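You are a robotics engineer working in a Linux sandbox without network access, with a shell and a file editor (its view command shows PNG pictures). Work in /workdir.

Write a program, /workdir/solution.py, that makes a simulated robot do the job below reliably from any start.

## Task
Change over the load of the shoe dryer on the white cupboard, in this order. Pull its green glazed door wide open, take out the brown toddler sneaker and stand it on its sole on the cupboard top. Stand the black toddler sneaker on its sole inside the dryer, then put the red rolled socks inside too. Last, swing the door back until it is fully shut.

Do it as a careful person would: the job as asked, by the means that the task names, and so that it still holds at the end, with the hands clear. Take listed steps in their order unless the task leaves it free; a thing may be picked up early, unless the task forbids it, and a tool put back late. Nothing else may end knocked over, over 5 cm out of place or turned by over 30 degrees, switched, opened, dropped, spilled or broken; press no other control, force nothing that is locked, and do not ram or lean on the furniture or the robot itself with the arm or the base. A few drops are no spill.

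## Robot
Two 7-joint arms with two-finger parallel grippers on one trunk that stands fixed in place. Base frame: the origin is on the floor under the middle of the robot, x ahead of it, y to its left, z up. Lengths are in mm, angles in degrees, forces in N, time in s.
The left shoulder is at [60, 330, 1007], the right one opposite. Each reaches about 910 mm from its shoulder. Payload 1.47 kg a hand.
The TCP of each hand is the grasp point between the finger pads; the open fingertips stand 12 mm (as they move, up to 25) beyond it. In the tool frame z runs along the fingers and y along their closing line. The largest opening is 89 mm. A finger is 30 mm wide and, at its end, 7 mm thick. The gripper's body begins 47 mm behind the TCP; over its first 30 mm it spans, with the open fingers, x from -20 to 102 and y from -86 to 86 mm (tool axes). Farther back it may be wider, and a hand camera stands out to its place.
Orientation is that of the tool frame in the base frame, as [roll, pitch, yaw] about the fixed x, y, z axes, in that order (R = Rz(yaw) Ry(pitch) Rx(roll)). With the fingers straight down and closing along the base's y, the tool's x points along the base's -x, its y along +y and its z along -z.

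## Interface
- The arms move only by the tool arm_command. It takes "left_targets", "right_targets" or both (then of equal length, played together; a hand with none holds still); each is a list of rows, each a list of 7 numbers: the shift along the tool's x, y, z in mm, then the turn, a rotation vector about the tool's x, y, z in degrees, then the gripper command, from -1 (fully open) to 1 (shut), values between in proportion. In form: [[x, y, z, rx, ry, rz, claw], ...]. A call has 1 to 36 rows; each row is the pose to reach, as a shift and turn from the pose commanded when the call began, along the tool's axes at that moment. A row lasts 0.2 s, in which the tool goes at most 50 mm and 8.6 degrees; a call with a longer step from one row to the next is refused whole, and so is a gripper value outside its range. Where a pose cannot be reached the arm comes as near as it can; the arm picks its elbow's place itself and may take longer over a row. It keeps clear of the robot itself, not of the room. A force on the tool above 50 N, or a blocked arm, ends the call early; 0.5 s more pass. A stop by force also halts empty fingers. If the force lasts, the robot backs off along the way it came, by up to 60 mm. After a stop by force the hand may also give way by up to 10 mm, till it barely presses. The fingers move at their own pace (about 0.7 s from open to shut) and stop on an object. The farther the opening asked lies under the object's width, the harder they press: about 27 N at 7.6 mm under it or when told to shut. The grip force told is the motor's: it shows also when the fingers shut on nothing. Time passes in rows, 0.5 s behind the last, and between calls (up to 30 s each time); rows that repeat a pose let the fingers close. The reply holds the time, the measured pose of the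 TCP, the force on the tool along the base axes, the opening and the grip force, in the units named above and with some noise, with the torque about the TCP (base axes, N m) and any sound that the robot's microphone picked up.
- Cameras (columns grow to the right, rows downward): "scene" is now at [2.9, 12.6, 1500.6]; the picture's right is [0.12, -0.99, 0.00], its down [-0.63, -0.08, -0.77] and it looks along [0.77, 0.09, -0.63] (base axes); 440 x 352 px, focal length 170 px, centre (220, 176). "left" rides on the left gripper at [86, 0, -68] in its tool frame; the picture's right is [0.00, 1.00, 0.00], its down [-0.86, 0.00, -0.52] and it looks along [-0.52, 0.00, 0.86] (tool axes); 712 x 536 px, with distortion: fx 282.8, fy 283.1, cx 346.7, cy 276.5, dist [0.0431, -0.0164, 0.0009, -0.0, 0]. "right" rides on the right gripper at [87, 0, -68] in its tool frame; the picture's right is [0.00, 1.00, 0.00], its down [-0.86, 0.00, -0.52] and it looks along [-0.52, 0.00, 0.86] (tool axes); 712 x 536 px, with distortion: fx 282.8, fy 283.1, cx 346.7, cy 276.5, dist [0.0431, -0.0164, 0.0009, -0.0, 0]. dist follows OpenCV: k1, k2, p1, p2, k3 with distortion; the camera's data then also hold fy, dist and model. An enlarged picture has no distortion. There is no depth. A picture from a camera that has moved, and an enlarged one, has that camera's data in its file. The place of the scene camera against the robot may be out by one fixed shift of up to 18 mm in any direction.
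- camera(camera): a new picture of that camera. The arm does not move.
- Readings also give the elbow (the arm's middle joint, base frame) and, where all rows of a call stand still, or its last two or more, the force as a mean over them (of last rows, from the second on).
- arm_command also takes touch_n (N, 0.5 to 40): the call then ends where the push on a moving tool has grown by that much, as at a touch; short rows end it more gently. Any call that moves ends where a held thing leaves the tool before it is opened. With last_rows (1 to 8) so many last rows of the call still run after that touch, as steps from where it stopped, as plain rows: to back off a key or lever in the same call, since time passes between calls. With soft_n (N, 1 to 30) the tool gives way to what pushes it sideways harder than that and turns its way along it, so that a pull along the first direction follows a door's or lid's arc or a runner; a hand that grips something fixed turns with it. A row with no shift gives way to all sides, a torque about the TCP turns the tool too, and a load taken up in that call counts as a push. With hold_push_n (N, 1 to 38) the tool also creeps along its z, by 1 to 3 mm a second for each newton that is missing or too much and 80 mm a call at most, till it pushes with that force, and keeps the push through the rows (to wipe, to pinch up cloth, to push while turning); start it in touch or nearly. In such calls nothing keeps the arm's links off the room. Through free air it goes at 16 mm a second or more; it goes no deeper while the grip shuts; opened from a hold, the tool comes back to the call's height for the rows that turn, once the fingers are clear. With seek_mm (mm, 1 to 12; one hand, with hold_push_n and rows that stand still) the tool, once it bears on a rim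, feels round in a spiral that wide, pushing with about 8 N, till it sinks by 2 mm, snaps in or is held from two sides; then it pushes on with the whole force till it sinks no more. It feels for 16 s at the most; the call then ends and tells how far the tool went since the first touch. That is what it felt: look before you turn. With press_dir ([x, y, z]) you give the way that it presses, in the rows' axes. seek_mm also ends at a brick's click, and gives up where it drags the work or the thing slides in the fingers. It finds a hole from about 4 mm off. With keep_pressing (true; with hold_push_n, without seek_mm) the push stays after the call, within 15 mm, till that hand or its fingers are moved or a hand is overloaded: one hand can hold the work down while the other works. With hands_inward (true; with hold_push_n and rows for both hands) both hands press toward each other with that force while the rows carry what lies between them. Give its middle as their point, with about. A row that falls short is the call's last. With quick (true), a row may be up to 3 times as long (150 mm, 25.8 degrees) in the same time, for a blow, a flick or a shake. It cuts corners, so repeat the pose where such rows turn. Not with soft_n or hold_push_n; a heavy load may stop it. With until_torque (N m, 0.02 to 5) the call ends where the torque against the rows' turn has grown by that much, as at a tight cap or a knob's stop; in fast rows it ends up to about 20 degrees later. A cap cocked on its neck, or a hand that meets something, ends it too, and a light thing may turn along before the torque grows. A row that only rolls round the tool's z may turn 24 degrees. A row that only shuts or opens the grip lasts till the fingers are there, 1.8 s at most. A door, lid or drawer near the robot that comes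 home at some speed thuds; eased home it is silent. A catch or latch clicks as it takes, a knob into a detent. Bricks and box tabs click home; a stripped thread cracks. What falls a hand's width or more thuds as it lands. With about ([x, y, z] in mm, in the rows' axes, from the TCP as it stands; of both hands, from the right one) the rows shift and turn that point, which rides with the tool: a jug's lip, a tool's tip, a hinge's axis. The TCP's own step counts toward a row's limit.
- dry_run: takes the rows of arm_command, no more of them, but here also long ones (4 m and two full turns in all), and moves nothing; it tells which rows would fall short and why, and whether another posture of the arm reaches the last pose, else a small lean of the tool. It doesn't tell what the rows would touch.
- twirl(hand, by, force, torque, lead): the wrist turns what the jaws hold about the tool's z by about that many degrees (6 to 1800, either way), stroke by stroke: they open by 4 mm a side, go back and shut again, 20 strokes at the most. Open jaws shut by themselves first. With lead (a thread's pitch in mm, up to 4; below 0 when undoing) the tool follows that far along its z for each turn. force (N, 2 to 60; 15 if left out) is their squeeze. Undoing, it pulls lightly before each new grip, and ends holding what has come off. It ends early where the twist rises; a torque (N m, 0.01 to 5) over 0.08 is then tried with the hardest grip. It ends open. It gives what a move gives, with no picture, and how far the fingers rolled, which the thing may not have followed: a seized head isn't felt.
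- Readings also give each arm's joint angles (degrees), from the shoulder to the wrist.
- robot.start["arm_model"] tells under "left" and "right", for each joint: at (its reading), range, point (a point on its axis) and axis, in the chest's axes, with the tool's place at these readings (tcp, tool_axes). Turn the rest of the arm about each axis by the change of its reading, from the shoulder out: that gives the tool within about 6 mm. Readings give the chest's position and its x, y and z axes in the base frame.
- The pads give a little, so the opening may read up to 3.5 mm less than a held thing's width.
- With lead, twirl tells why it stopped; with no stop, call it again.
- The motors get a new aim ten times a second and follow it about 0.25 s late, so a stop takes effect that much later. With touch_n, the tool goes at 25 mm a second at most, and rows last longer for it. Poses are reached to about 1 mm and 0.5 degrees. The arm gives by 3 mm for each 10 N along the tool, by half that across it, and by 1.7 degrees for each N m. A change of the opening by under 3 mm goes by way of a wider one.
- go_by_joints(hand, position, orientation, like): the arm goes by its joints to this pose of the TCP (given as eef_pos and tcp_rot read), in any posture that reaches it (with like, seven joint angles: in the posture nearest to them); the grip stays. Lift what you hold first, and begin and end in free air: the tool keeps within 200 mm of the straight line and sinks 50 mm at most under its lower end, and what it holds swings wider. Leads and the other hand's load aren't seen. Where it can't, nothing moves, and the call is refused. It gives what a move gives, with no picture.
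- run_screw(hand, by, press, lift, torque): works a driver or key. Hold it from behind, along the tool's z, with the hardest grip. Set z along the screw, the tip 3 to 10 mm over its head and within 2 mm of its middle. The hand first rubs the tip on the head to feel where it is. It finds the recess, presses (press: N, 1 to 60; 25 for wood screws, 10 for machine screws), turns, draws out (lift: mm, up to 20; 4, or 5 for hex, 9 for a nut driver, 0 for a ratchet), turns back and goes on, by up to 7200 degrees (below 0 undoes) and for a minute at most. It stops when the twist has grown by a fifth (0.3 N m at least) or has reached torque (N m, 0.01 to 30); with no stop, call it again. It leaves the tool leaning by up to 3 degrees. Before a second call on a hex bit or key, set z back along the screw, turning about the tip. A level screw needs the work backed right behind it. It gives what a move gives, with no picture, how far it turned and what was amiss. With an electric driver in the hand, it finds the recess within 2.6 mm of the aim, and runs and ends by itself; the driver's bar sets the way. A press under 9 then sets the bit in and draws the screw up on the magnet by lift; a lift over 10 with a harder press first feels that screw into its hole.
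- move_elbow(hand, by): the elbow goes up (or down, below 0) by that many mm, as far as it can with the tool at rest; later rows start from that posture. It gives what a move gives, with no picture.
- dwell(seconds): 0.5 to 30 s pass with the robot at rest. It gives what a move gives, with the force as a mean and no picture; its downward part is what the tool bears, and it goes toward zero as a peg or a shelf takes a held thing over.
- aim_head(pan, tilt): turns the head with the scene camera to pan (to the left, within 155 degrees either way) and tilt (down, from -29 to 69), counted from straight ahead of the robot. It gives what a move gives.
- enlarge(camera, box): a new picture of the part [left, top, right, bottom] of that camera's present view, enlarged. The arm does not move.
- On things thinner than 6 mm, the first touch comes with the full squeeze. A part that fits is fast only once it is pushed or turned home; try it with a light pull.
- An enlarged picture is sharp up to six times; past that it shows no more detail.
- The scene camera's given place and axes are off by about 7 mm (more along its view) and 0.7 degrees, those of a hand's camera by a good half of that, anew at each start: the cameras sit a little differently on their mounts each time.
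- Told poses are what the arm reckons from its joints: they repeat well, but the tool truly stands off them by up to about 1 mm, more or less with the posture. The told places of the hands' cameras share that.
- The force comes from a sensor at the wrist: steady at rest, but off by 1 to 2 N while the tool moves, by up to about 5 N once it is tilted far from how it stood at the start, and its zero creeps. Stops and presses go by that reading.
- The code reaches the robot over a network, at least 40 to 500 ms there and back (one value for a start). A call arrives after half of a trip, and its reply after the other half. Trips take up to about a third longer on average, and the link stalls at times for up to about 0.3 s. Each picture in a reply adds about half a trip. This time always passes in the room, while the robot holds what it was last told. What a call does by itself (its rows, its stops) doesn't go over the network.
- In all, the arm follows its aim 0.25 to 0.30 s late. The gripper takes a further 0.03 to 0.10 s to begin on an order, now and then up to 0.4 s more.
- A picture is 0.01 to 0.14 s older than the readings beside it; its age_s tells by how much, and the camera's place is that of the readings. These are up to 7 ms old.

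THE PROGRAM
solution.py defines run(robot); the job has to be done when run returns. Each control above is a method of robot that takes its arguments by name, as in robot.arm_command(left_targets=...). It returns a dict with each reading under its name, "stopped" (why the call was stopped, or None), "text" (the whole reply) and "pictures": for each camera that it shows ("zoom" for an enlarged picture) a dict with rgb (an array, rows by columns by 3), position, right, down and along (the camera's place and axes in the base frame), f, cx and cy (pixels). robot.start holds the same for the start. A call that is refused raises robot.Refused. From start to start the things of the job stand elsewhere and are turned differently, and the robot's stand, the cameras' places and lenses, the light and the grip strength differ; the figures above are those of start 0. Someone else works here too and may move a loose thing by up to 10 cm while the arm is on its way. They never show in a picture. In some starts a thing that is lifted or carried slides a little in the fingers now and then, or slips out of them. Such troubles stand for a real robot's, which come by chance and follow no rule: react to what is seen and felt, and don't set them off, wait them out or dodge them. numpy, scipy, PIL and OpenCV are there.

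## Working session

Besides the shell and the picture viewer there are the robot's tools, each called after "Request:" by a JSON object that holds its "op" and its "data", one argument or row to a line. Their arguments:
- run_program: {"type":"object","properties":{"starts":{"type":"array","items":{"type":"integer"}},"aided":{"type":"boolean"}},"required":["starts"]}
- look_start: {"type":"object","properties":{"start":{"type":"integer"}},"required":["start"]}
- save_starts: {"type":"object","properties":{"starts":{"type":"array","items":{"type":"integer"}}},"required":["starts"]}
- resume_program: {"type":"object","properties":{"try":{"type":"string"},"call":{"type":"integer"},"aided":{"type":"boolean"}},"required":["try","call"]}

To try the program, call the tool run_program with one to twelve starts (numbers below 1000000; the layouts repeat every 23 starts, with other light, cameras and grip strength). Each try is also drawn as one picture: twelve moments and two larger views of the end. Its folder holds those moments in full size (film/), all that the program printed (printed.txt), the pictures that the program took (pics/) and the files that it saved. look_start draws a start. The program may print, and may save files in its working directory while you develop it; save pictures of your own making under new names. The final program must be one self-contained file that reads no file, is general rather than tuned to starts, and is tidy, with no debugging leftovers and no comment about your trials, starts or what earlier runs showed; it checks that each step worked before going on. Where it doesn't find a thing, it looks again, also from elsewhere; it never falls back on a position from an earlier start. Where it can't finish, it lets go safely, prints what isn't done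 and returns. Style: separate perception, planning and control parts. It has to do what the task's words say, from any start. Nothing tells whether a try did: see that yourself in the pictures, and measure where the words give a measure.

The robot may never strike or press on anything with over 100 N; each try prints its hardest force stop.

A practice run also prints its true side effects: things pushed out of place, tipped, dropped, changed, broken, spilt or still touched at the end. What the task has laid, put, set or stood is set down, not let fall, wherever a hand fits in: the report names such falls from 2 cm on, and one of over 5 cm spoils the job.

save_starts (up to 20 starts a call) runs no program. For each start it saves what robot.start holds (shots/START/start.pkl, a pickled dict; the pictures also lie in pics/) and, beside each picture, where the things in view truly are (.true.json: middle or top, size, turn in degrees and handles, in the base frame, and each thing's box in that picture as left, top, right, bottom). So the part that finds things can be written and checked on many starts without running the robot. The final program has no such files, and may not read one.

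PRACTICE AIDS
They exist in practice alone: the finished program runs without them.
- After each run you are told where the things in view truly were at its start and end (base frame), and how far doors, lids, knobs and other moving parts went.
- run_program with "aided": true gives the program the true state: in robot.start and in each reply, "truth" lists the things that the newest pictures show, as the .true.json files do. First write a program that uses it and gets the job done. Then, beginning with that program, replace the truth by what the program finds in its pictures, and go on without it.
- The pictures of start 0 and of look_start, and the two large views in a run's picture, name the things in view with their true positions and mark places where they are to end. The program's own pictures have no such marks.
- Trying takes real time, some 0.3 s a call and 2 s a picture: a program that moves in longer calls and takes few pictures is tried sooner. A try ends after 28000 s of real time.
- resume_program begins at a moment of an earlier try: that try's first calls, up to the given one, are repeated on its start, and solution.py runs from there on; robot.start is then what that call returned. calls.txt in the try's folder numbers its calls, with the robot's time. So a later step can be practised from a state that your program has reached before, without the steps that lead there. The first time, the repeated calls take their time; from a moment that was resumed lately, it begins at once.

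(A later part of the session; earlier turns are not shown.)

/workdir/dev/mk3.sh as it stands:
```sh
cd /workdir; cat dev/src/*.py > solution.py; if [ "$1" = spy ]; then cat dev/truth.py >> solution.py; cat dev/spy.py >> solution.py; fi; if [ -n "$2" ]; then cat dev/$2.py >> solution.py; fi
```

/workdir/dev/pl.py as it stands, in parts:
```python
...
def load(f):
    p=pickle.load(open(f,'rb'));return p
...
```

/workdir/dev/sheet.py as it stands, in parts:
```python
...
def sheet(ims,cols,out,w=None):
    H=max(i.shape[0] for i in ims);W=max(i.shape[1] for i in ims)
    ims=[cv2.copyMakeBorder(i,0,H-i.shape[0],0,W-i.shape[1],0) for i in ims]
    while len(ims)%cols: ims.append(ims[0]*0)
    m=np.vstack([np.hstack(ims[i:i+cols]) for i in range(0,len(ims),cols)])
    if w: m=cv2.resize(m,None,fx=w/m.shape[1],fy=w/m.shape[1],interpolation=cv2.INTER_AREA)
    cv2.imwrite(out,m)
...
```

Request:
{"op": "run_program", "data": {
  "starts": [35,36,37,38,39,40,41,42,43,44,45,46]
}}

```text
start 35: the program ran to its end; ended at 566 s after 299 calls; force stops 0; side effects: none; picture: runs/034_start35/film.png
truly, at the start (base frame, mm): shoe dryer door middle [569.0, 110.0, 953.0], turned to 0.0 degrees (shut 0.0, open 110.0); right toddler suede sneaker middle [680.0, 70.0, 869.0], turned -180.0 degrees; shoe-care cupboard top top [755.0, 300.0, 800.0], turned -90.0 degrees; right toddler mesh sneaker middle [741.0, -227.0, 835.0], turned -25.0 degrees; shoe dryer top [740.0, 120.0, 836.0], turned 90.0 degrees; rolled socks middle [587.0, -203.0, 830.0], turned 15.0 degrees; start button of the shoe dryer middle [558.0, -30.0, 1128.0], slid to -0.0 (shut 0.0, open 4.0); shoe dryer middle [756.0, 120.0, 977.0], turned 90.0 degrees
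truly, at the end (base frame, mm): shoe dryer door middle [569.0, 110.0, 953.0], turned to 0.0 degrees (shut 0.0, open 110.0); right toddler suede sneaker middle [580.0, -216.0, 833.0], turned -98.0 degrees; shoe-care cupboard top top [755.0, 300.0, 800.0], turned -90.0 degrees; right toddler mesh sneaker middle [678.0, 182.0, 871.0], turned -2.0 degrees; shoe dryer top [740.0, 120.0, 836.0], turned 90.0 degrees; rolled socks middle [658.0, 58.0, 865.0], turned -180.0 degrees
truly, parts that move: shoe dryer door turns from 0 (shut) to 110 (open) degrees: 0 at the start, 0 to 104.8 on the way, 0 at the end; start button of the shoe dryer slides from 0 (shut) to 4 (open) mm: -0 at the start, -0 to -0 on the way, -0 at the end; shoe dryer fan turns from 0 (shut) to 360 (open) degrees: -0 at the start, -0 to -0 on the way, -0 at the end; right shoe-care cupboard door turns from 0 (shut) to 108 (open) degrees: 0 at the start, 0 to 0 on the way, 0 at the end

start 36: the program ran to its end; ended at 451 s after 220 calls; force stops 0; side effects: none; picture: runs/034_start36/film.png
truly, at the start (base frame, mm): shoe dryer door middle [635.0, 306.0, 953.0], turned to 0.0 degrees (shut 0.0, open 110.0); right toddler suede sneaker middle [744.0, 259.0, 869.0], turned 177.0 degrees; shoe-care cupboard top top [855.0, 450.0, 800.0], turned -90.0 degrees; right toddler mesh sneaker middle [779.0, 40.0, 835.0], turned -3.0 degrees; shoe dryer top [806.0, 307.0, 836.0], turned 87.0 degrees; rolled socks middle [761.0, -116.0, 830.0], turned 126.0 degrees; start button of the shoe dryer middle [616.0, 167.0, 1128.0], slid to -0.0 (shut 0.0, open 4.0)
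truly, at the end (base frame, mm): shoe dryer door middle [635.0, 306.0, 953.0], turned to 0.0 degrees (shut 0.0, open 110.0); right toddler suede sneaker middle [664.0, -101.0, 833.0], turned 120.0 degrees; right toddler mesh sneaker middle [755.0, 377.0, 871.0], turned 0.0 degrees; shoe dryer top [806.0, 307.0, 836.0], turned 87.0 degrees; rolled socks middle [722.0, 252.0, 866.0], turned 172.0 degrees; start button of the shoe dryer middle [616.0, 167.0, 1128.0], slid to -0.0 (shut 0.0, open 4.0)
truly, parts that move: shoe dryer door turns from 0 (shut) to 110 (open) degrees: 0 at the start, 0 to 103.4 on the way, 0 at the end; start button of the shoe dryer slides from 0 (shut) to 4 (open) mm: -0 at the start, -0 to -0 on the way, -0 at the end; shoe dryer fan turns from 0 (shut) to 360 (open) degrees: -0 at the start, -0 to -0 on the way, -0 at the end; right shoe-care cupboard door turns from 0 (shut) to 108 (open) degrees: 0 at the start, 0 to 0 on the way, 0 at the end

start 37: the program ran to its end; ended at 375 s after 209 calls; force stops 0; side effects: none; picture: runs/034_start37/film.png
truly, at the start (base frame, mm): shoe dryer door middle [569.0, 60.0, 953.0], turned to 0.0 degrees (shut 0.0, open 110.0); right toddler suede sneaker middle [680.0, 20.0, 869.0], turned -180.0 degrees; shoe-care cupboard top top [755.0, 250.0, 800.0], turned -90.0 degrees; right toddler mesh sneaker middle [704.0, -233.0, 835.0], turned 101.0 degrees; shoe dryer top [740.0, 70.0, 836.0], turned 90.0 degrees; rolled socks middle [569.0, -246.0, 830.0], turned 87.0 degrees; start button of the shoe dryer middle [558.0, -80.0, 1128.0], slid to -0.0 (shut 0.0, open 4.0); shoe dryer middle [756.0, 70.0, 977.0], turned 90.0 degrees
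truly, at the end (base frame, mm): shoe dryer door middle [569.0, 60.0, 953.0], turned to 0.0 degrees (shut 0.0, open 110.0); right toddler suede sneaker middle [830.0, -320.0, 833.0], turned -121.0 degrees; right toddler mesh sneaker middle [685.0, 152.0, 871.0], turned 21.0 degrees; shoe dryer top [740.0, 70.0, 836.0], turned 90.0 degrees; rolled socks middle [660.0, 11.0, 866.0], turned 0.0 degrees
truly, parts that move: shoe dryer door turns from 0 (shut) to 110 (open) degrees: 0 at the start, 0 to 103.6 on the way, 0 at the end; start button of the shoe dryer slides from 0 (shut) to 4 (open) mm: -0 at the start, -0 to -0 on the way, -0 at the end; shoe dryer fan turns from 0 (shut) to 360 (open) degrees: -0 at the start, -0 to -0 on the way, -0 at the end; right shoe-care cupboard door turns from 0 (shut) to 108 (open) degrees: 0 at the start, 0 to 0 on the way, 0 at the end

start 38: the program ran to its end; ended at 351 s after 188 calls; force stops 0; side effects: none; picture: runs/034_start38/film.png
truly, at the start (base frame, mm): shoe dryer door middle [569.0, -40.0, 953.0], turned to 0.0 degrees (shut 0.0, open 110.0); right toddler suede sneaker middle [680.0, -80.0, 869.0], turned -180.0 degrees; shoe-care cupboard top top [755.0, 150.0, 800.0], turned -90.0 degrees; right toddler mesh sneaker middle [756.0, -388.0, 835.0], turned -84.0 degrees; shoe dryer top [740.0, -30.0, 836.0], turned 90.0 degrees; rolled socks middle [561.0, -349.0, 830.0], turned -98.0 degrees; start button of the shoe dryer middle [557.0, -180.0, 1128.0], slid to -0.0 (shut 0.0, open 4.0); shoe dryer middle [756.0, -30.0, 977.0], turned 90.0 degrees
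truly, at the end (base frame, mm): shoe dryer door middle [569.0, -40.0, 953.0], turned to 0.0 degrees (shut 0.0, open 110.0); right toddler suede sneaker middle [657.0, -358.0, 833.0], turned -106.0 degrees; shoe-care cupboard top top [755.0, 150.0, 800.0], turned -90.0 degrees; right toddler mesh sneaker middle [677.0, 47.0, 871.0], turned -126.0 degrees; shoe dryer top [740.0, -30.0, 836.0], turned 90.0 degrees; rolled socks middle [663.0, -92.0, 866.0], turned -180.0 degrees; start button of the shoe dryer middle [557.0, -180.0, 1128.0], slid to -0.0 (shut 0.0, open 4.0)
truly, parts that move: shoe dryer door turns from 0 (shut) to 110 (open) degrees: 0 at the start, 0 to 104.5 on the way, 0 at the end; start button of the shoe dryer slides from 0 (shut) to 4 (open) mm: -0 at the start, -0 to -0 on the way, -0 at the end; shoe dryer fan turns from 0 (shut) to 360 (open) degrees: -0 at the start, -0 to -0 on the way, -0 at the end; right shoe-care cupboard door turns from 0 (shut) to 108 (open) degrees: 0 at the start, 0 to 0 on the way, 0 at the end

start 39: the program ran to its end; ended at 382 s after 204 calls; force stops 0; side effects: none; picture: runs/034_start39/film.png
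truly, at the start (base frame, mm): shoe dryer door middle [700.0, -27.0, 953.0], turned to 0.0 degrees (shut 0.0, open 110.0); right toddler suede sneaker middle [766.0, -124.0, 869.0], turned 144.0 degrees; right toddler mesh sneaker middle [549.0, -460.0, 835.0], turned -98.0 degrees; shoe dryer top [844.0, -118.0, 836.0], turned 54.0 degrees; rolled socks middle [597.0, -279.0, 830.0], turned -58.0 degrees; start button of the shoe dryer middle [609.0, -133.0, 1128.0], slid to -0.0 (shut 0.0, open 4.0)
truly, at the end (base frame, mm): shoe dryer door middle [700.0, -27.0, 953.0], turned to 0.0 degrees (shut 0.0, open 110.0); right toddler suede sneaker middle [703.0, -500.0, 833.0], turned -149.0 degrees; right toddler mesh sneaker middle [789.0, -103.0, 871.0], turned -41.0 degrees; shoe dryer top [844.0, -118.0, 836.0], turned 54.0 degrees; rolled socks middle [846.0, 4.0, 866.0], turned -171.0 degrees; start button of the shoe dryer middle [609.0, -133.0, 1128.0], slid to -0.0 (shut 0.0, open 4.0)
truly, parts that move: shoe dryer door turns from 0 (shut) to 110 (open) degrees: 0 at the start, 0 to 104.3 on the way, 0 at the end; start button of the shoe dryer slides from 0 (shut) to 4 (open) mm: -0 at the start, -0 to -0 on the way, -0 at the end; shoe dryer fan turns from 0 (shut) to 360 (open) degrees: -0 at the start, -0 to -0 on the way, -0 at the end; right shoe-care cupboard door turns from 0 (shut) to 108 (open) degrees: 0 at the start, 0 to 0 on the way, 0 at the end

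start 40: the program ran to its end; ended at 353 s after 203 calls; force stops 0; side effects: none; picture: runs/034_start40/film.png
truly, at the start (base frame, mm): shoe dryer door middle [667.0, 192.0, 953.0], turned to 0.0 degrees (shut 0.0, open 110.0); right toddler suede sneaker middle [781.0, 163.0, 869.0], turned -174.0 degrees; right toddler mesh sneaker middle [801.0, -100.0, 835.0], turned 153.0 degrees; shoe dryer top [836.0, 219.0, 836.0], turned 96.0 degrees; rolled socks middle [740.0, -226.0, 830.0], turned -160.0 degrees; start button of the shoe dryer middle [669.0, 52.0, 1128.0], slid to -0.0 (shut 0.0, open 4.0)
truly, at the end (base frame, mm): shoe dryer door middle [667.0, 192.0, 953.0], turned to 0.0 degrees (shut 0.0, open 110.0); right toddler suede sneaker middle [934.0, -218.0, 833.0], turned -160.0 degrees; right toddler mesh sneaker middle [773.0, 299.0, 871.0], turned -174.0 degrees; shoe dryer top [836.0, 219.0, 836.0], turned 96.0 degrees; rolled socks middle [771.0, 154.0, 866.0], turned -159.0 degrees
truly, parts that move: shoe dryer door turns from 0 (shut) to 110 (open) degrees: 0 at the start, 0 to 104.9 on the way, 0 at the end; start button of the shoe dryer slides from 0 (shut) to 4 (open) mm: -0 at the start, -0 to -0 on the way, -0 at the end; shoe dryer fan turns from 0 (shut) to 360 (open) degrees: -0 at the start, -0 to -0 on the way, -0 at the end; right shoe-care cupboard door turns from 0 (shut) to 108 (open) degrees: 0 at the start, 0 to 0 on the way, 0 at the end

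start 41: the program ran to its end; ended at 393 s after 231 calls; force stops 0; side effects: none; picture: runs/034_start41/film.png
truly, at the start (base frame, mm): shoe dryer door middle [619.0, 210.0, 953.0], turned to 0.0 degrees (shut 0.0, open 110.0); right toddler suede sneaker middle [730.0, 170.0, 869.0], turned -180.0 degrees; shoe-care cupboard top top [805.0, 400.0, 800.0], turned -90.0 degrees; right toddler mesh sneaker middle [849.0, -68.0, 835.0], turned 143.0 degrees; shoe dryer top [790.0, 220.0, 836.0], turned 90.0 degrees; rolled socks middle [816.0, -218.0, 830.0], turned 5.0 degrees; start button of the shoe dryer middle [607.0, 70.0, 1128.0], slid to -0.0 (shut 0.0, open 4.0)
truly, at the end (base frame, mm): shoe dryer door middle [619.0, 210.0, 953.0], turned to 0.0 degrees (shut 0.0, open 110.0); right toddler suede sneaker middle [672.0, -114.0, 833.0], turned 143.0 degrees; shoe-care cupboard top top [805.0, 400.0, 800.0], turned -90.0 degrees; right toddler mesh sneaker middle [737.0, 276.0, 871.0], turned 170.0 degrees; shoe dryer top [790.0, 220.0, 836.0], turned 90.0 degrees; rolled socks middle [710.0, 140.0, 866.0], turned 1.0 degrees
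truly, parts that move: shoe dryer door turns from 0 (shut) to 110 (open) degrees: 0 at the start, 0 to 105.6 on the way, 0 at the end; start button of the shoe dryer slides from 0 (shut) to 4 (open) mm: -0 at the start, -0 to -0 on the way, -0 at the end; shoe dryer fan turns from 0 (shut) to 360 (open) degrees: -0 at the start, -0 to -0 on the way, -0 at the end; right shoe-care cupboard door turns from 0 (shut) to 108 (open) degrees: 0 at the start, 0 to 0 on the way, 0 at the end

start 42: the program ran to its end; ended at 343 s after 166 calls; force stops 0; side effects: none; picture: runs/034_start42/film.png
truly, at the start (base frame, mm): shoe dryer door middle [619.0, -11.0, 953.0], turned to 0.0 degrees (shut 0.0, open 110.0); right toddler suede sneaker middle [724.0, -64.0, 869.0], turned 173.0 degrees; shoe-care cupboard top top [805.0, 100.0, 800.0], turned -90.0 degrees; right toddler mesh sneaker middle [834.0, -382.0, 835.0], turned -100.0 degrees; shoe dryer top [789.0, -21.0, 836.0], turned 83.0 degrees; rolled socks middle [689.0, -389.0, 830.0], turned -172.0 degrees; start button of the shoe dryer middle [591.0, -148.0, 1128.0], slid to -0.0 (shut 0.0, open 4.0); right kids boot middle [680.0, 259.0, 857.0], turned 180.0 degrees
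truly, at the end (base frame, mm): shoe dryer door middle [619.0, -11.0, 953.0], turned to 0.0 degrees (shut 0.0, open 110.0); right toddler suede sneaker middle [631.0, -279.0, 833.0], turned 179.0 degrees; right toddler mesh sneaker middle [745.0, 62.0, 871.0], turned -170.0 degrees; shoe dryer top [789.0, -21.0, 836.0], turned 83.0 degrees; rolled socks middle [703.0, -72.0, 866.0], turned 173.0 degrees; start button of the shoe dryer middle [591.0, -148.0, 1128.0], slid to -0.0 (shut 0.0, open 4.0)
truly, parts that move: shoe dryer door turns from 0 (shut) to 110 (open) degrees: 0 at the start, 0 to 105.4 on the way, 0 at the end; start button of the shoe dryer slides from 0 (shut) to 4 (open) mm: -0 at the start, -0 to -0 on the way, -0 at the end; shoe dryer fan turns from 0 (shut) to 360 (open) degrees: -0 at the start, -0 to -0 on the way, -0 at the end; right shoe-care cupboard door turns from 0 (shut) to 108 (open) degrees: 0 at the start, 0 to 0 on the way, 0 at the end

start 43: the program ran to its end; ended at 370 s after 184 calls; force stops 0; side effects: none; picture: runs/034_start43/film.png
truly, at the start (base frame, mm): shoe dryer door middle [569.0, 60.0, 953.0], turned to 0.0 degrees (shut 0.0, open 110.0); right toddler suede sneaker middle [680.0, 20.0, 869.0], turned -180.0 degrees; shoe-care cupboard top top [755.0, 250.0, 800.0], turned -90.0 degrees; right toddler mesh sneaker middle [713.0, -248.0, 835.0], turned 62.0 degrees; shoe dryer top [740.0, 70.0, 836.0], turned 90.0 degrees; rolled socks middle [587.0, -259.0, 830.0], turned -95.0 degrees; start button of the shoe dryer middle [558.0, -80.0, 1128.0], slid to -0.0 (shut 0.0, open 4.0); shoe dryer middle [756.0, 70.0, 977.0], turned 90.0 degrees
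truly, at the end (base frame, mm): shoe dryer door middle [569.0, 60.0, 953.0], turned to 0.0 degrees (shut 0.0, open 110.0); right toddler suede sneaker middle [849.0, -319.0, 833.0], turned -136.0 degrees; right toddler mesh sneaker middle [684.0, 153.0, 871.0], turned 12.0 degrees; shoe dryer top [740.0, 70.0, 836.0], turned 90.0 degrees; rolled socks middle [669.0, 29.0, 866.0], turned -165.0 degrees
truly, parts that move: shoe dryer door turns from 0 (shut) to 110 (open) degrees: 0 at the start, 0 to 103.7 on the way, 0 at the end; start button of the shoe dryer slides from 0 (shut) to 4 (open) mm: -0 at the start, -0 to -0 on the way, -0 at the end; shoe dryer fan turns from 0 (shut) to 360 (open) degrees: -0 at the start, -0 to -0 on the way, -0 at the end; right shoe-care cupboard door turns from 0 (shut) to 108 (open) degrees: 0 at the start, 0 to 0 on the way, 0 at the end

start 44: the program ran to its end; ended at 344 s after 200 calls; force stops 0; side effects: none; picture: runs/034_start44/film.png
truly, at the start (base frame, mm): shoe dryer door middle [756.0, 127.0, 953.0], turned to 0.0 degrees (shut 0.0, open 110.0); right toddler suede sneaker middle [868.0, 91.0, 869.0], turned -178.0 degrees; right toddler mesh sneaker middle [902.0, -174.0, 835.0], turned -110.0 degrees; shoe dryer top [926.0, 144.0, 836.0], turned 92.0 degrees; rolled socks middle [717.0, -226.0, 830.0], turned -92.0 degrees; start button of the shoe dryer middle [749.0, -13.0, 1128.0], slid to -0.0 (shut 0.0, open 4.0)
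truly, at the end (base frame, mm): shoe dryer door middle [756.0, 127.0, 953.0], turned to 0.0 degrees (shut 0.0, open 110.0); right toddler suede sneaker middle [761.0, -127.0, 833.0], turned -162.0 degrees; shoe-care cupboard top top [905.0, 300.0, 800.0], turned -90.0 degrees; right toddler mesh sneaker middle [854.0, 78.0, 871.0], turned -139.0 degrees; shoe dryer top [926.0, 144.0, 836.0], turned 92.0 degrees; rolled socks middle [844.0, 189.0, 867.0], turned -8.0 degrees
truly, parts that move: shoe dryer door turns from 0 (shut) to 110 (open) degrees: 0 at the start, 0 to 105.9 on the way, 0 at the end; start button of the shoe dryer slides from 0 (shut) to 4 (open) mm: -0 at the start, -0 to -0 on the way, -0 at the end; shoe dryer fan turns from 0 (shut) to 360 (open) degrees: -0 at the start, -0 to -0 on the way, 0 at the end; right shoe-care cupboard door turns from 0 (shut) to 108 (open) degrees: 0 at the start, 0 to 0 on the way, 0 at the end

start 45: the program ran to its end; ended at 353 s after 182 calls; force stops 0; side effects: none; picture: runs/034_start45/film.png
truly, at the start (base frame, mm): shoe dryer door middle [569.0, 60.0, 953.0], turned to 0.0 degrees (shut 0.0, open 110.0); right toddler suede sneaker middle [680.0, 20.0, 869.0], turned -180.0 degrees; shoe-care cupboard top top [755.0, 250.0, 800.0], turned -90.0 degrees; right toddler mesh sneaker middle [718.0, -316.0, 835.0], turned -131.0 degrees; shoe dryer top [740.0, 70.0, 836.0], turned 90.0 degrees; rolled socks middle [575.0, -274.0, 830.0], turned 22.0 degrees; start button of the shoe dryer middle [558.0, -80.0, 1128.0], slid to -0.0 (shut 0.0, open 4.0); shoe dryer middle [756.0, 70.0, 977.0], turned 90.0 degrees
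truly, at the end (base frame, mm): shoe dryer door middle [569.0, 60.0, 953.0], turned to 0.0 degrees (shut 0.0, open 110.0); right toddler suede sneaker middle [846.0, -314.0, 833.0], turned -135.0 degrees; right toddler mesh sneaker middle [683.0, 125.0, 871.0], turned 177.0 degrees; shoe dryer top [740.0, 70.0, 836.0], turned 90.0 degrees; rolled socks middle [662.0, 11.0, 866.0], turned 0.0 degrees
truly, parts that move: shoe dryer door turns from 0 (shut) to 110 (open) degrees: 0 at the start, 0 to 104.8 on the way, 0 at the end; start button of the shoe dryer slides from 0 (shut) to 4 (open) mm: -0 at the start, -0 to -0 on the way, -0 at the end; shoe dryer fan turns from 0 (shut) to 360 (open) degrees: -0 at the start, -0 to -0 on the way, -0 at the end; right shoe-care cupboard door turns from 0 (shut) to 108 (open) degrees: 0 at the start, 0 to 0 on the way, 0 at the end

start 46: the program ran to its end; ended at 222 s after 128 calls; force stops 0; side effects: toddler tan right tipped; toddler tan right on the floor; toddler tan right was dropped, not set down; right toddler suede sneaker was let fall 84 cm into its place; picture: runs/034_start46/film.png
truly, at the start (base frame, mm): shoe dryer door middle [603.0, 84.0, 953.0], turned to 0.0 degrees (shut 0.0, open 110.0); right toddler suede sneaker middle [716.0, 49.0, 869.0], turned -177.0 degrees; shoe-care cupboard top top [855.0, 300.0, 800.0], turned -90.0 degrees; right toddler mesh sneaker middle [778.0, -235.0, 835.0], turned -87.0 degrees; shoe dryer top [773.0, 103.0, 836.0], turned 93.0 degrees; rolled socks middle [662.0, -291.0, 830.0], turned 74.0 degrees; start button of the shoe dryer middle [599.0, -57.0, 1128.0], slid to -0.0 (shut 0.0, open 4.0)
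truly, at the end (base frame, mm): shoe dryer door middle [378.0, 329.0, 953.0], turned to 104.9 degrees (shut 0.0, open 110.0); right toddler suede sneaker middle [386.0, 15.0, 23.0], turned -18.0 degrees; shoe-care cupboard top top [855.0, 300.0, 800.0], turned -90.0 degrees; right toddler mesh sneaker middle [778.0, -235.0, 835.0], turned -87.0 degrees; shoe dryer top [773.0, 103.0, 836.0], turned 93.0 degrees; rolled socks middle [662.0, -291.0, 830.0], turned 74.0 degrees
truly, parts that move: shoe dryer door turns from 0 (shut) to 110 (open) degrees: 0 at the start, 0 to 104.9 on the way, 104.9 at the end; start button of the shoe dryer slides from 0 (shut) to 4 (open) mm: -0 at the start, -0 to -0 on the way, -0 at the end; shoe dryer fan turns from 0 (shut) to 360 (open) degrees: -0 at the start, -0 to -0 on the way, -0 at the end; right shoe-care cupboard door turns from 0 (shut) to 108 (open) degrees: 0 at the start, 0 to 0 on the way, -0 at the end
Stopped, as the brown sneaker could not be found. Not done: stand the brown sneaker on the cupboard; stand the black sneaker in the dryer; put the socks into the dryer; check the load; shut the door
```

```bash
cd /workdir/runs/034_start46 && ls . pics film && sed -n 55,100p calls.txt | cut -c1-260
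```

```text
.:
calls.txt
film
film.png
pics
printed.txt
solution.py

film:
00_0s.png
01_17s.png
02_25s.png
03_47s.png
04_68s.png
05_84s.png
06_96s.png
07_114s.png
08_139s.png
09_166s.png
10_196s.png
11_222s.png

pics:
000_left.json
000_left.png
000_right.json
000_right.png
000_scene.json
000_scene.png
015_scene.json
015_scene.png
016_scene.json
016_scene.png
017_zoom.json
017_zoom.png
026_right.json
026_right.png
034_right.json
034_right.png
040_right.json
040_right.png
051_right.json
051_right.png
072_left.json
072_left.png
090_right.json
090_right.png
094_right.json
094_right.png
096_right.json
096_right.png
105_right.json
105_right.png
111_right.json
111_right.png
118_right.json
118_right.png
132_left.json
132_left.png
144_right.json
144_right.png
149_right.json
149_right.png
154_right.json
154_right.png
55 97.0 s arm_command
56 98.6 s arm_command
57 98.9 s camera
58 101.1 s go_by_joints
59 102.8 s go_by_joints
60 106.0 s go_by_joints
61 107.8 s go_by_joints
62 109.9 s go_by_joints
63 111.2 s go_by_joints
64 112.6 s go_by_joints
65 114.0 s go_by_joints
66 116.1 s go_by_joints
67 117.4 s go_by_joints
68 118.8 s go_by_joints
69 120.1 s go_by_joints
70 121.6 s arm_command
71 121.9 s camera
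72 130.3 s go_by_joints
73 132.2 s go_by_joints
74 132.6 s camera
75 134.6 s arm_command
76 135.0 s camera
77 138.8 s arm_command
78 142.7 s arm_command
79 144.2 s arm_command
80 147.6 s arm_command
81 149.5 s arm_command
82 151.7 s arm_command
83 152.0 s camera
84 154.3 s go_by_joints
85 155.9 s go_by_joints
86 157.5 s go_by_joints
87 159.1 s go_by_joints
88 159.4 s camera
89 162.1 s go_by_joints
90 163.5 s go_by_joints
91 165.6 s go_by_joints
92 166.9 s go_by_joints
93 168.4 s go_by_joints
94 168.7 s camera
95 171.0 s go_by_joints
96 172.7 s go_by_joints
97 175.1 s go_by_joints
98 176.5 s go_by_joints
99 178.0 s go_by_joints
100 179.4 s go_by_joints
```

View /workdir/runs/034_start46/film.png

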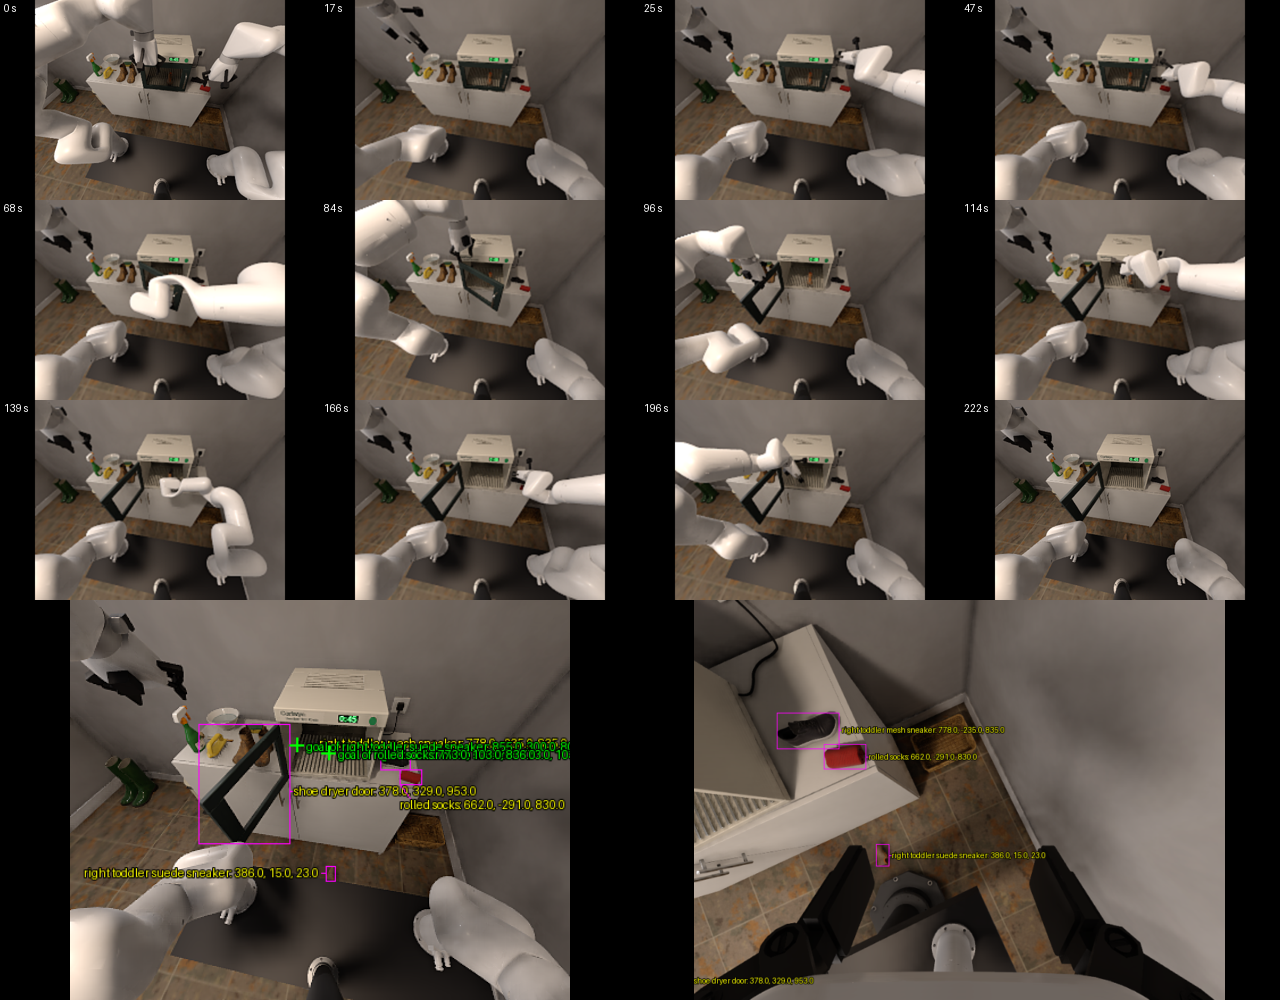

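```bash
cd /workdir && python - <<'EOF'
from PIL import Image
ims=[Image.open(f'runs/034_start46/pics/{n}_right.png').convert('RGB') for n in ('090','094','096','105')]
W,H=ims[0].size
s=Image.new('RGB',(2*W,2*H))
for i,m in enumerate(ims): s.paste(m,((i%2)*W,(i//2)*H))
s.save('dev/sheet.png')
import json
for n in ('090','094','096','105'):
    d=json.load(open(f'runs/034_start46/pics/{n}_right.json'));print(n,d['position'],d['along'])
EOF
sh dev/mk3.sh spy
```

```text
090 [535.2, 15.8, 1044.3] [0.414, 0.1796, -0.8924]
094 [598.3, 39.0, 1016.8] [0.4228, 0.1072, -0.8998]
096 [647.3, 41.9, 1017.5] [0.423, 0.1068, -0.8999]
105 [449.7, -165.8, 1063.9] [0.4254, 0.1082, -0.8986]
```

View /workdir/dev/sheet.png

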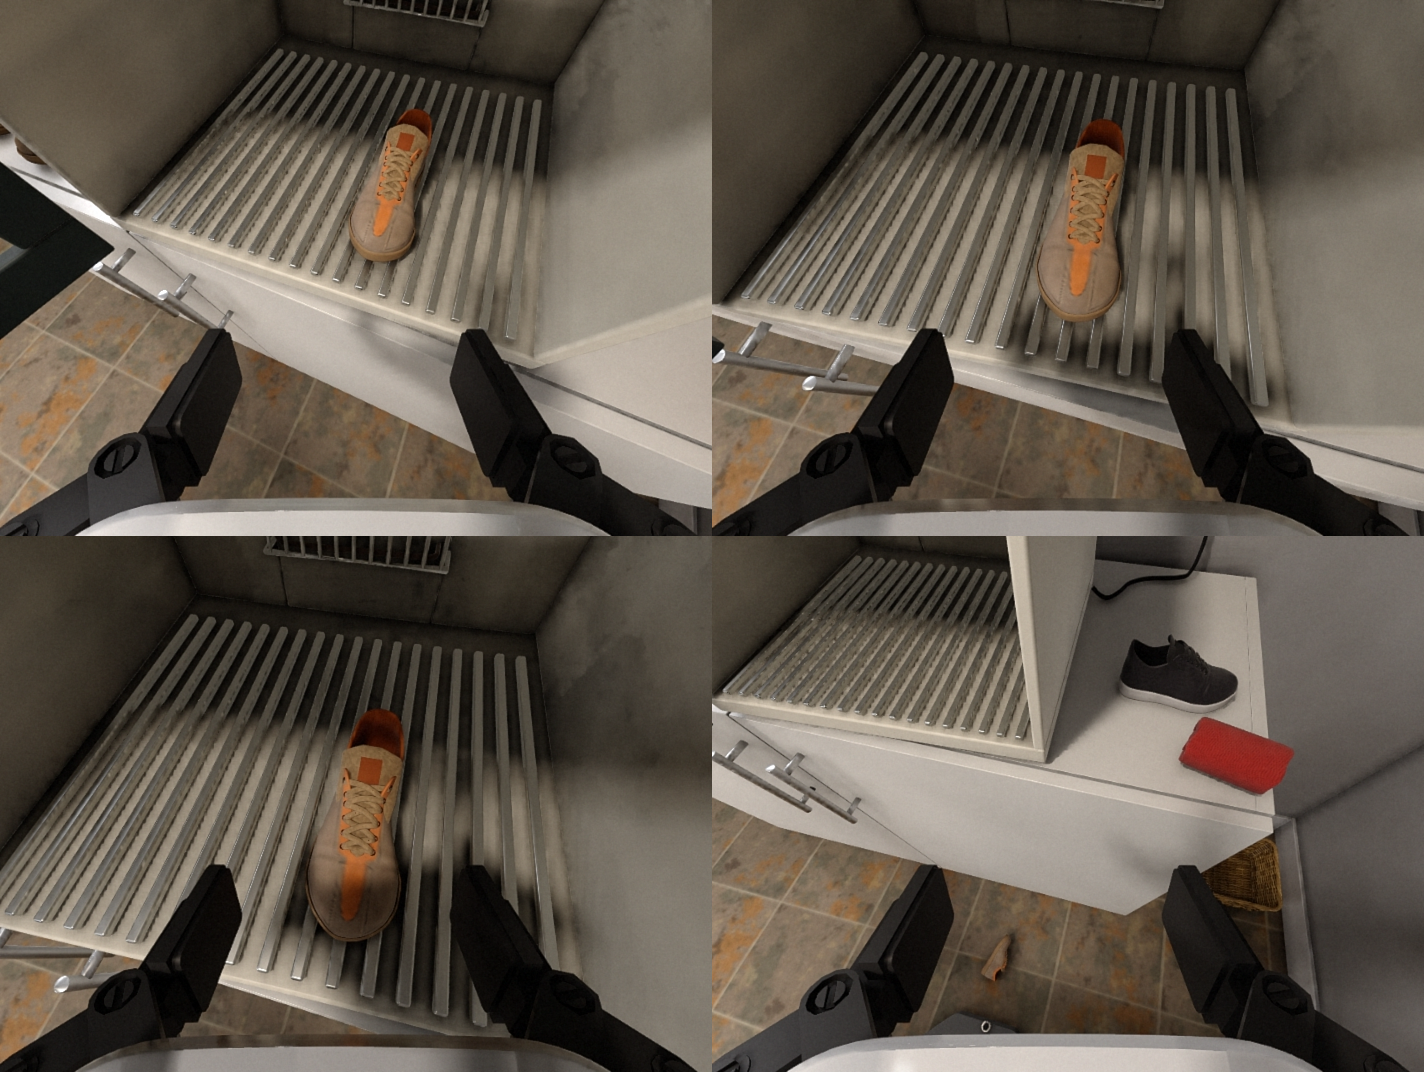

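Request:
{"op": "run_program", "data": {
  "starts": [46],
  "aided": true
}}

```text
start 46: the program ran to its end; ended at 327 s after 162 calls; force stops 0; side effects: none; picture: runs/035_start46/film.png
truly, at the start (base frame, mm): shoe dryer door middle [603.0, 84.0, 953.0], turned to 0.0 degrees (shut 0.0, open 110.0); right toddler suede sneaker middle [716.0, 49.0, 869.0], turned -177.0 degrees; shoe-care cupboard top top [855.0, 300.0, 800.0], turned -90.0 degrees; right toddler mesh sneaker middle [778.0, -235.0, 835.0], turned -87.0 degrees; shoe dryer top [773.0, 103.0, 836.0], turned 93.0 degrees; rolled socks middle [662.0, -291.0, 830.0], turned 74.0 degrees; start button of the shoe dryer middle [599.0, -57.0, 1128.0], slid to -0.0 (shut 0.0, open 4.0)
truly, at the end (base frame, mm): shoe dryer door middle [603.0, 84.0, 953.0], turned to 0.0 degrees (shut 0.0, open 110.0); right toddler suede sneaker middle [934.0, -269.0, 833.0], turned -158.0 degrees; shoe-care cupboard top top [855.0, 300.0, 800.0], turned -90.0 degrees; right toddler mesh sneaker middle [707.0, 156.0, 871.0], turned -129.0 degrees; shoe dryer top [773.0, 103.0, 836.0], turned 93.0 degrees; rolled socks middle [699.0, 19.0, 866.0], turned 3.0 degrees
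truly, parts that move: shoe dryer door turns from 0 (shut) to 110 (open) degrees: 0 at the start, 0 to 103.5 on the way, 0 at the end; start button of the shoe dryer slides from 0 (shut) to 4 (open) mm: -0 at the start, -0 to -0 on the way, -0 at the end; shoe dryer fan turns from 0 (shut) to 360 (open) degrees: -0 at the start, -0 to -0 on the way, -0 at the end; right shoe-care cupboard door turns from 0 (shut) to 108 (open) degrees: 0 at the start, 0 to 0 on the way, 0 at the end
PLAN t123 brown r c24 x15 h26 p147 sk10 r0 a0 top
PLAN t159 black r c34 x-17 h46 p147 sk20 r0 a0 in
PLAN t202 red s r c12 x-17 h30 p33 sk0 r0 a0 in
  seen red socks shot 15 err [-0.4 -6.   2. ] tilt 0 changed [54.1  0. ] roll 0 judge 0.97 0.97
PLAN t220 red s r c15 x-17 h30 p45 sk0 r0 a0 in
```

```bash
cd /workdir && cat > solution.py <<'EOF'
def run(robot):
    print(robot.start['text'])
    print([ (t['name'],t.get('centre'),t.get('yaw'),t.get('tilt')) for t in robot.start.get('truth',[]) if 'suede' in t['name']])
EOF
grep -n "PLAN" -A14 runs/035_start46/log.txt | sed -n 1,32p | cut -c1-200
```

```text
83:PLAN t123 brown r c24 x15 h26 p147 sk10 r0 a0 top
84-131.4 r J [537.7, 99.6, 868.3] F [-0.5, 1.5, -1.9]
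85-133.1 r J [606.6, 41.2, 906.4] F [-0.3, 1.8, -2.5]
86-   SHOT 9 right approach<carry_out<carry_out
87-  seen brown sneaker shot 9 err [0.3 0.2 1.5] tilt 0 changed [0. 0.] roll 0 judge 0.95 0.79
88-135.6 r 4 [655.2, 44.9, 907.6] F [-0.8, 1.6, -2.2] w 88.8 0.0
89-   SHOT 10 right approach<carry_out<carry_out
90-  seen brown sneaker shot 10 err [2.3 0.3 1.5] tilt 0 changed [2. 0.] roll 0 judge 0.91 0.87
91-139.8 r 3 [699.6, 46.9, 862.0] F [-0.7, 1.4, -2.2] w 88.8 0.1
92-144.5 r 13 [699.0, 46.8, 863.0] F [-0.9, 2.6, 0.7] w 55.6 20.0
93-      T  suede sneaker [717.0, 46.0, 869.0] -177.0 tilt 0 [836.0, 902.0] in hand [14.4  5.2 11.3]
94-145.9 r 3 [699.6, 47.8, 881.7] F [-0.6, 1.7, -2.7] w 55.6 19.8
95-      T  suede sneaker [718.0, 47.0, 888.0] -177.0 tilt 0 [854.0, 921.0] in hand [14.9  5.4 11.3]
96-152.6 r 29 [918.0, -275.2, 846.5] F [-0.4, 0.9, -2.5] w 54.0 20.1
97-      T  suede sneaker [934.0, -269.0, 851.0] -158.0 tilt 2 [817.0, 886.0] in hand [13.1  2.7 11.7]
--
104:PLAN t159 black r c34 x-17 h46 p147 sk20 r0 a0 in
105-163.4 r J [830.0, -258.9, 929.2] F [-0.4, 0.8, -1.5]
106-165.0 r J [763.4, -266.2, 925.0] F [0.1, 0.0, -1.2]
107-   SHOT 12 right approach<carry_out<carry_out
108-  seen brown sneaker shot 12 err [ 4.5 -1.   0.5] tilt 0 changed [5.1 0. ] roll 0 judge 0.67 0.96
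109-  seen black sneaker shot 12 err [-0.3  1.  -1.5] tilt 0 changed [1.  1.5] roll 0 judge 0.98 0.96
110-167.4 r 4 [762.3, -266.0, 878.2] F [-0.2, 0.2, -1.4] w 88.8 0.0
111-   SHOT 13 right approach<carry_out<carry_out
112-  seen brown sneaker shot 13 err [ 0.5 -0.9 -1. ] tilt 0 changed [4.  1.5] roll 0 judge 0.84 0.96
113-  seen black sneaker shot 13 err [ 0.7  1.  -1.5] tilt 0 changed [1. 0.] roll 0 judge 0.98 0.97
114-171.7 r 3 [778.2, -218.4, 846.1] F [-0.1, 0.4, -1.5] w 88.8 0.1
115-176.0 r 13 [778.5, -218.5, 848.4] F [-0.7, -0.3, 1.7] w 43.9 18.8
116-      T r mesh sneaker [776.0, -236.0, 835.0] -101.0 tilt 1 [800.0, 871.0] in hand [-20.7   3.2  -7.3]
117-177.4 r 3 [778.3, -218.8, 863.9] F [-0.2, -0.1, -2.2] w 43.9 19.8
118-      T r mesh sneaker [775.0, -236.0, 851.0] -101.0 tilt 1 [815.0, 886.0] in hand [-20.2   2.4  -7.6]
--
```

Request:
{"op": "resume_program", "data": {
  "try": "034_start46",
  "call": 80,
  "aided": true
}}

```text
start 46: the program ran to its end; ended at 148 s after 0 calls; force stops 0; side effects: toddler tan right tipped; toddler tan right on the floor; toddler tan right was dropped, not set down; right toddler suede sneaker was let fall 84 cm into its place; picture: runs/036_start46/film.png
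truly, at the start (base frame, mm): shoe dryer door middle [603.0, 84.0, 953.0], turned to 0.0 degrees (shut 0.0, open 110.0); right toddler suede sneaker middle [716.0, 49.0, 869.0], turned -177.0 degrees; shoe-care cupboard top top [855.0, 300.0, 800.0], turned -90.0 degrees; right toddler mesh sneaker middle [778.0, -235.0, 835.0], turned -87.0 degrees; shoe dryer top [773.0, 103.0, 836.0], turned 93.0 degrees; rolled socks middle [662.0, -291.0, 830.0], turned 74.0 degrees; start button of the shoe dryer middle [599.0, -57.0, 1128.0], slid to -0.0 (shut 0.0, open 4.0)
truly, at the end (base frame, mm): shoe dryer door middle [378.0, 329.0, 953.0], turned to 104.9 degrees (shut 0.0, open 110.0); right toddler suede sneaker middle [386.0, 15.0, 23.0], turned -18.0 degrees; shoe-care cupboard top top [855.0, 300.0, 800.0], turned -90.0 degrees; right toddler mesh sneaker middle [778.0, -235.0, 835.0], turned -87.0 degrees; shoe dryer top [773.0, 103.0, 836.0], turned 93.0 degrees; rolled socks middle [662.0, -291.0, 830.0], turned 74.0 degrees; start button of the shoe dryer middle [599.0, -57.0, 1128.0], slid to -0.0 (shut 0.0, open 4.0); shoe dryer middle [789.0, 104.0, 977.0], turned 93.0 degrees
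truly, parts that move: shoe dryer door turns from 0 (shut) to 110 (open) degrees: 0 at the start, 0 to 104.9 on the way, 104.9 at the end; start button of the shoe dryer slides from 0 (shut) to 4 (open) mm: -0 at the start, -0 to -0 on the way, -0 at the end; right shoe-care cupboard door turns from 0 (shut) to 108 (open) degrees: 0 at the start, 0 to 0 on the way, 0 at the end
clock: 147.6
left_eef_pos: [358.6, 468.6, 1282.8]
left_tcp_rot: [179.7, -34.9, 25.0]
left_force: [-1.9, 0.5, -0.1]
left_wrist_torque: [-0.04, -0.24, -0.07]
left_grip_width: 70.3
left_finger_force: 0.0
left_joint angles: [-24.1, -44.9, -0.6, 114.9, -0.4, 75.2, 0.3]
left_elbow: [-95.0, 261.0, 1252.3]
right_eef_pos: [524.7, -149.4, 911.4]
right_tcp_rot: [179.9, -57.3, 13.7]
right_force: [0.6, -0.3, -2.7]
right_wrist_torque: [0.06, -0.25, -0.02]
right_grip_width: 0.0
right_finger_force: 16.5
right_joint angles: [-41.1, 52.7, 86.0, 148.7, 45.7, -70.6, -62.5]
right_elbow: [270.8, -446.1, 1182.1]
right joints allow a turn about the tool's z of: [270.0, -160.0]
chest position: [0.3, -0.5, 1006.9]
chest axes: [[1.0, -0.0004, -0.0003], [0.0004, 1.0, 0.0005], [0.0003, -0.0005, 1.0]]
head pan, tilt: [9.6, 52.4]
heard: thud
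stopped in row 14 (right hand): the held thing left the tool; the commanded pose is now the measured one
[('right toddler suede sneaker', [386.0, 15.0, 23.0], -18.0, 97)]
```

```bash
cd /workdir && grep -n "left the tool" -B9 -A3 runs/033_start14/log.txt | cut -c1-200 | head -40; echo; grep -l "left the tool" runs/*/log.txt; echo; ls runs/*/log.txt | wc -l
```

```text
85-  seen brown sneaker shot 9 err [ 2.3  1.  -0. ] tilt 0 changed [1.4 0. ] roll 0 judge 0.96 0.84
86-118.1 r 4 [617.3, 19.4, 906.7] F [0.2, 0.0, -0.1] w 88.3 0.0
87-   SHOT 10 right approach<carry_out<carry_out
88-  seen brown sneaker shot 10 err [ 2.3  1.  -0. ] tilt 0 changed [0. 0.] roll 0 judge 0.95 0.90
89-121.7 r 3 [662.8, 17.9, 862.3] F [0.1, 0.4, -0.1] w 88.3 0.1
90-125.3 r 13 [662.5, 18.3, 862.6] F [0.4, 0.2, 0.1] w 54.8 27.0
91-      T  suede sneaker [681.0, 17.0, 869.0] -179.0 tilt 0 [836.0, 902.0] in hand [15.4  1.2 12.1]
92-127.3 r 3 [663.2, 18.1, 881.7] F [0.0, 0.4, -0.8] w 54.8 26.6
93-      T  suede sneaker [682.0, 17.0, 888.0] -179.0 tilt 0 [855.0, 921.0] in hand [15.5  1.  12.4]
94:129.3 r 28 [524.2, -13.2, 883.6] F [0.8, 0.4, -0.2] w 0.0 17.8 stopped in row 8 (right hand): the held thing left the tool; the commanded pose is now the measured one
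95:  STOP 129.3 stopped in row 8 (right hand): the held thing left the tool; the commanded pose is now the
96-130.7 r 1 [525.1, -12.1, 883.6] F [0.3, 0.1, 0.0] w 88.8 0.0
97-132.7 r 7 [458.0, -12.2, 927.6] F [0.5, 0.4, -0.1] w 88.8 0.0
98-   SHOT 11 right carry_out<carry_out<bring

runs/015_start14/log.txt
runs/015_start19/log.txt
runs/026_start33/log.txt
runs/033_start14/log.txt

43
```

Request:
{"op": "resume_program", "data": {
  "try": "034_start46",
  "call": 79,
  "aided": true
}}

```text
start 46: the program ran to its end; ended at 144 s after 0 calls; force stops 0; side effects: toddler tan right is still touched; picture: runs/037_start46/film.png
truly, at the start (base frame, mm): shoe dryer door middle [603.0, 84.0, 953.0], turned to 0.0 degrees (shut 0.0, open 110.0); right toddler suede sneaker middle [716.0, 49.0, 869.0], turned -177.0 degrees; shoe-care cupboard top top [855.0, 300.0, 800.0], turned -90.0 degrees; right toddler mesh sneaker middle [778.0, -235.0, 835.0], turned -87.0 degrees; shoe dryer top [773.0, 103.0, 836.0], turned 93.0 degrees; rolled socks middle [662.0, -291.0, 830.0], turned 74.0 degrees; start button of the shoe dryer middle [599.0, -57.0, 1128.0], slid to -0.0 (shut 0.0, open 4.0)
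truly, at the end (base frame, mm): shoe dryer door middle [378.0, 329.0, 953.0], turned to 104.9 degrees (shut 0.0, open 110.0); right toddler suede sneaker middle [718.0, 48.0, 886.0], turned -174.0 degrees; shoe-care cupboard top top [855.0, 300.0, 800.0], turned -90.0 degrees; right toddler mesh sneaker middle [778.0, -235.0, 835.0], turned -87.0 degrees; shoe dryer top [773.0, 103.0, 836.0], turned 93.0 degrees; rolled socks middle [662.0, -291.0, 830.0], turned 74.0 degrees; shoe dryer middle [789.0, 104.0, 977.0], turned 93.0 degrees; start button of the shoe dryer middle [599.0, -57.0, 1128.0], slid to -0.0 (shut 0.0, open 4.0); right kids boot middle [730.0, 460.0, 857.0], turned -180.0 degrees
truly, parts that move: shoe dryer door turns from 0 (shut) to 110 (open) degrees: 0 at the start, 0 to 104.9 on the way, 104.9 at the end; start button of the shoe dryer slides from 0 (shut) to 4 (open) mm: -0 at the start, -0 to -0 on the way, -0 at the end; right shoe-care cupboard door turns from 0 (shut) to 108 (open) degrees: 0 at the start, 0 to 0 on the way, 0 at the end
clock: 144.2
left_eef_pos: [358.6, 468.4, 1282.8]
left_tcp_rot: [179.8, -34.9, 24.9]
left_force: [0.1, -0.2, -0.7]
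left_wrist_torque: [0.04, -0.05, 0.04]
left_grip_width: 70.3
left_finger_force: 0.0
left_joint angles: [-24.1, -44.9, -0.4, 114.8, -0.4, 75.2, 0.4]
left_elbow: [-95.0, 261.0, 1252.3]
right_eef_pos: [699.2, 46.8, 881.5]
right_tcp_rot: [-179.8, -56.7, 14.5]
right_force: [-0.4, 1.8, -2.9]
right_wrist_torque: [-0.08, -0.3, -0.24]
right_grip_width: 54.4
right_finger_force: 17.8
right_joint angles: [9.0, 67.8, 62.2, 77.3, 57.0, -55.3, -87.7]
right_elbow: [329.8, -240.1, 1095.1]
right joints allow a turn about the tool's z of: [330.0, -360.0]
chest position: [0.1, 0.1, 1007.0]
chest axes: [[1.0, 0.0, -0.0001], [0.0, 1.0, 0.0], [0.0001, 0.0, 1.0]]
head pan, tilt: [9.6, 52.4]
[('right toddler suede sneaker', [718.0, 48.0, 887.0], -174.0, 1)]
```

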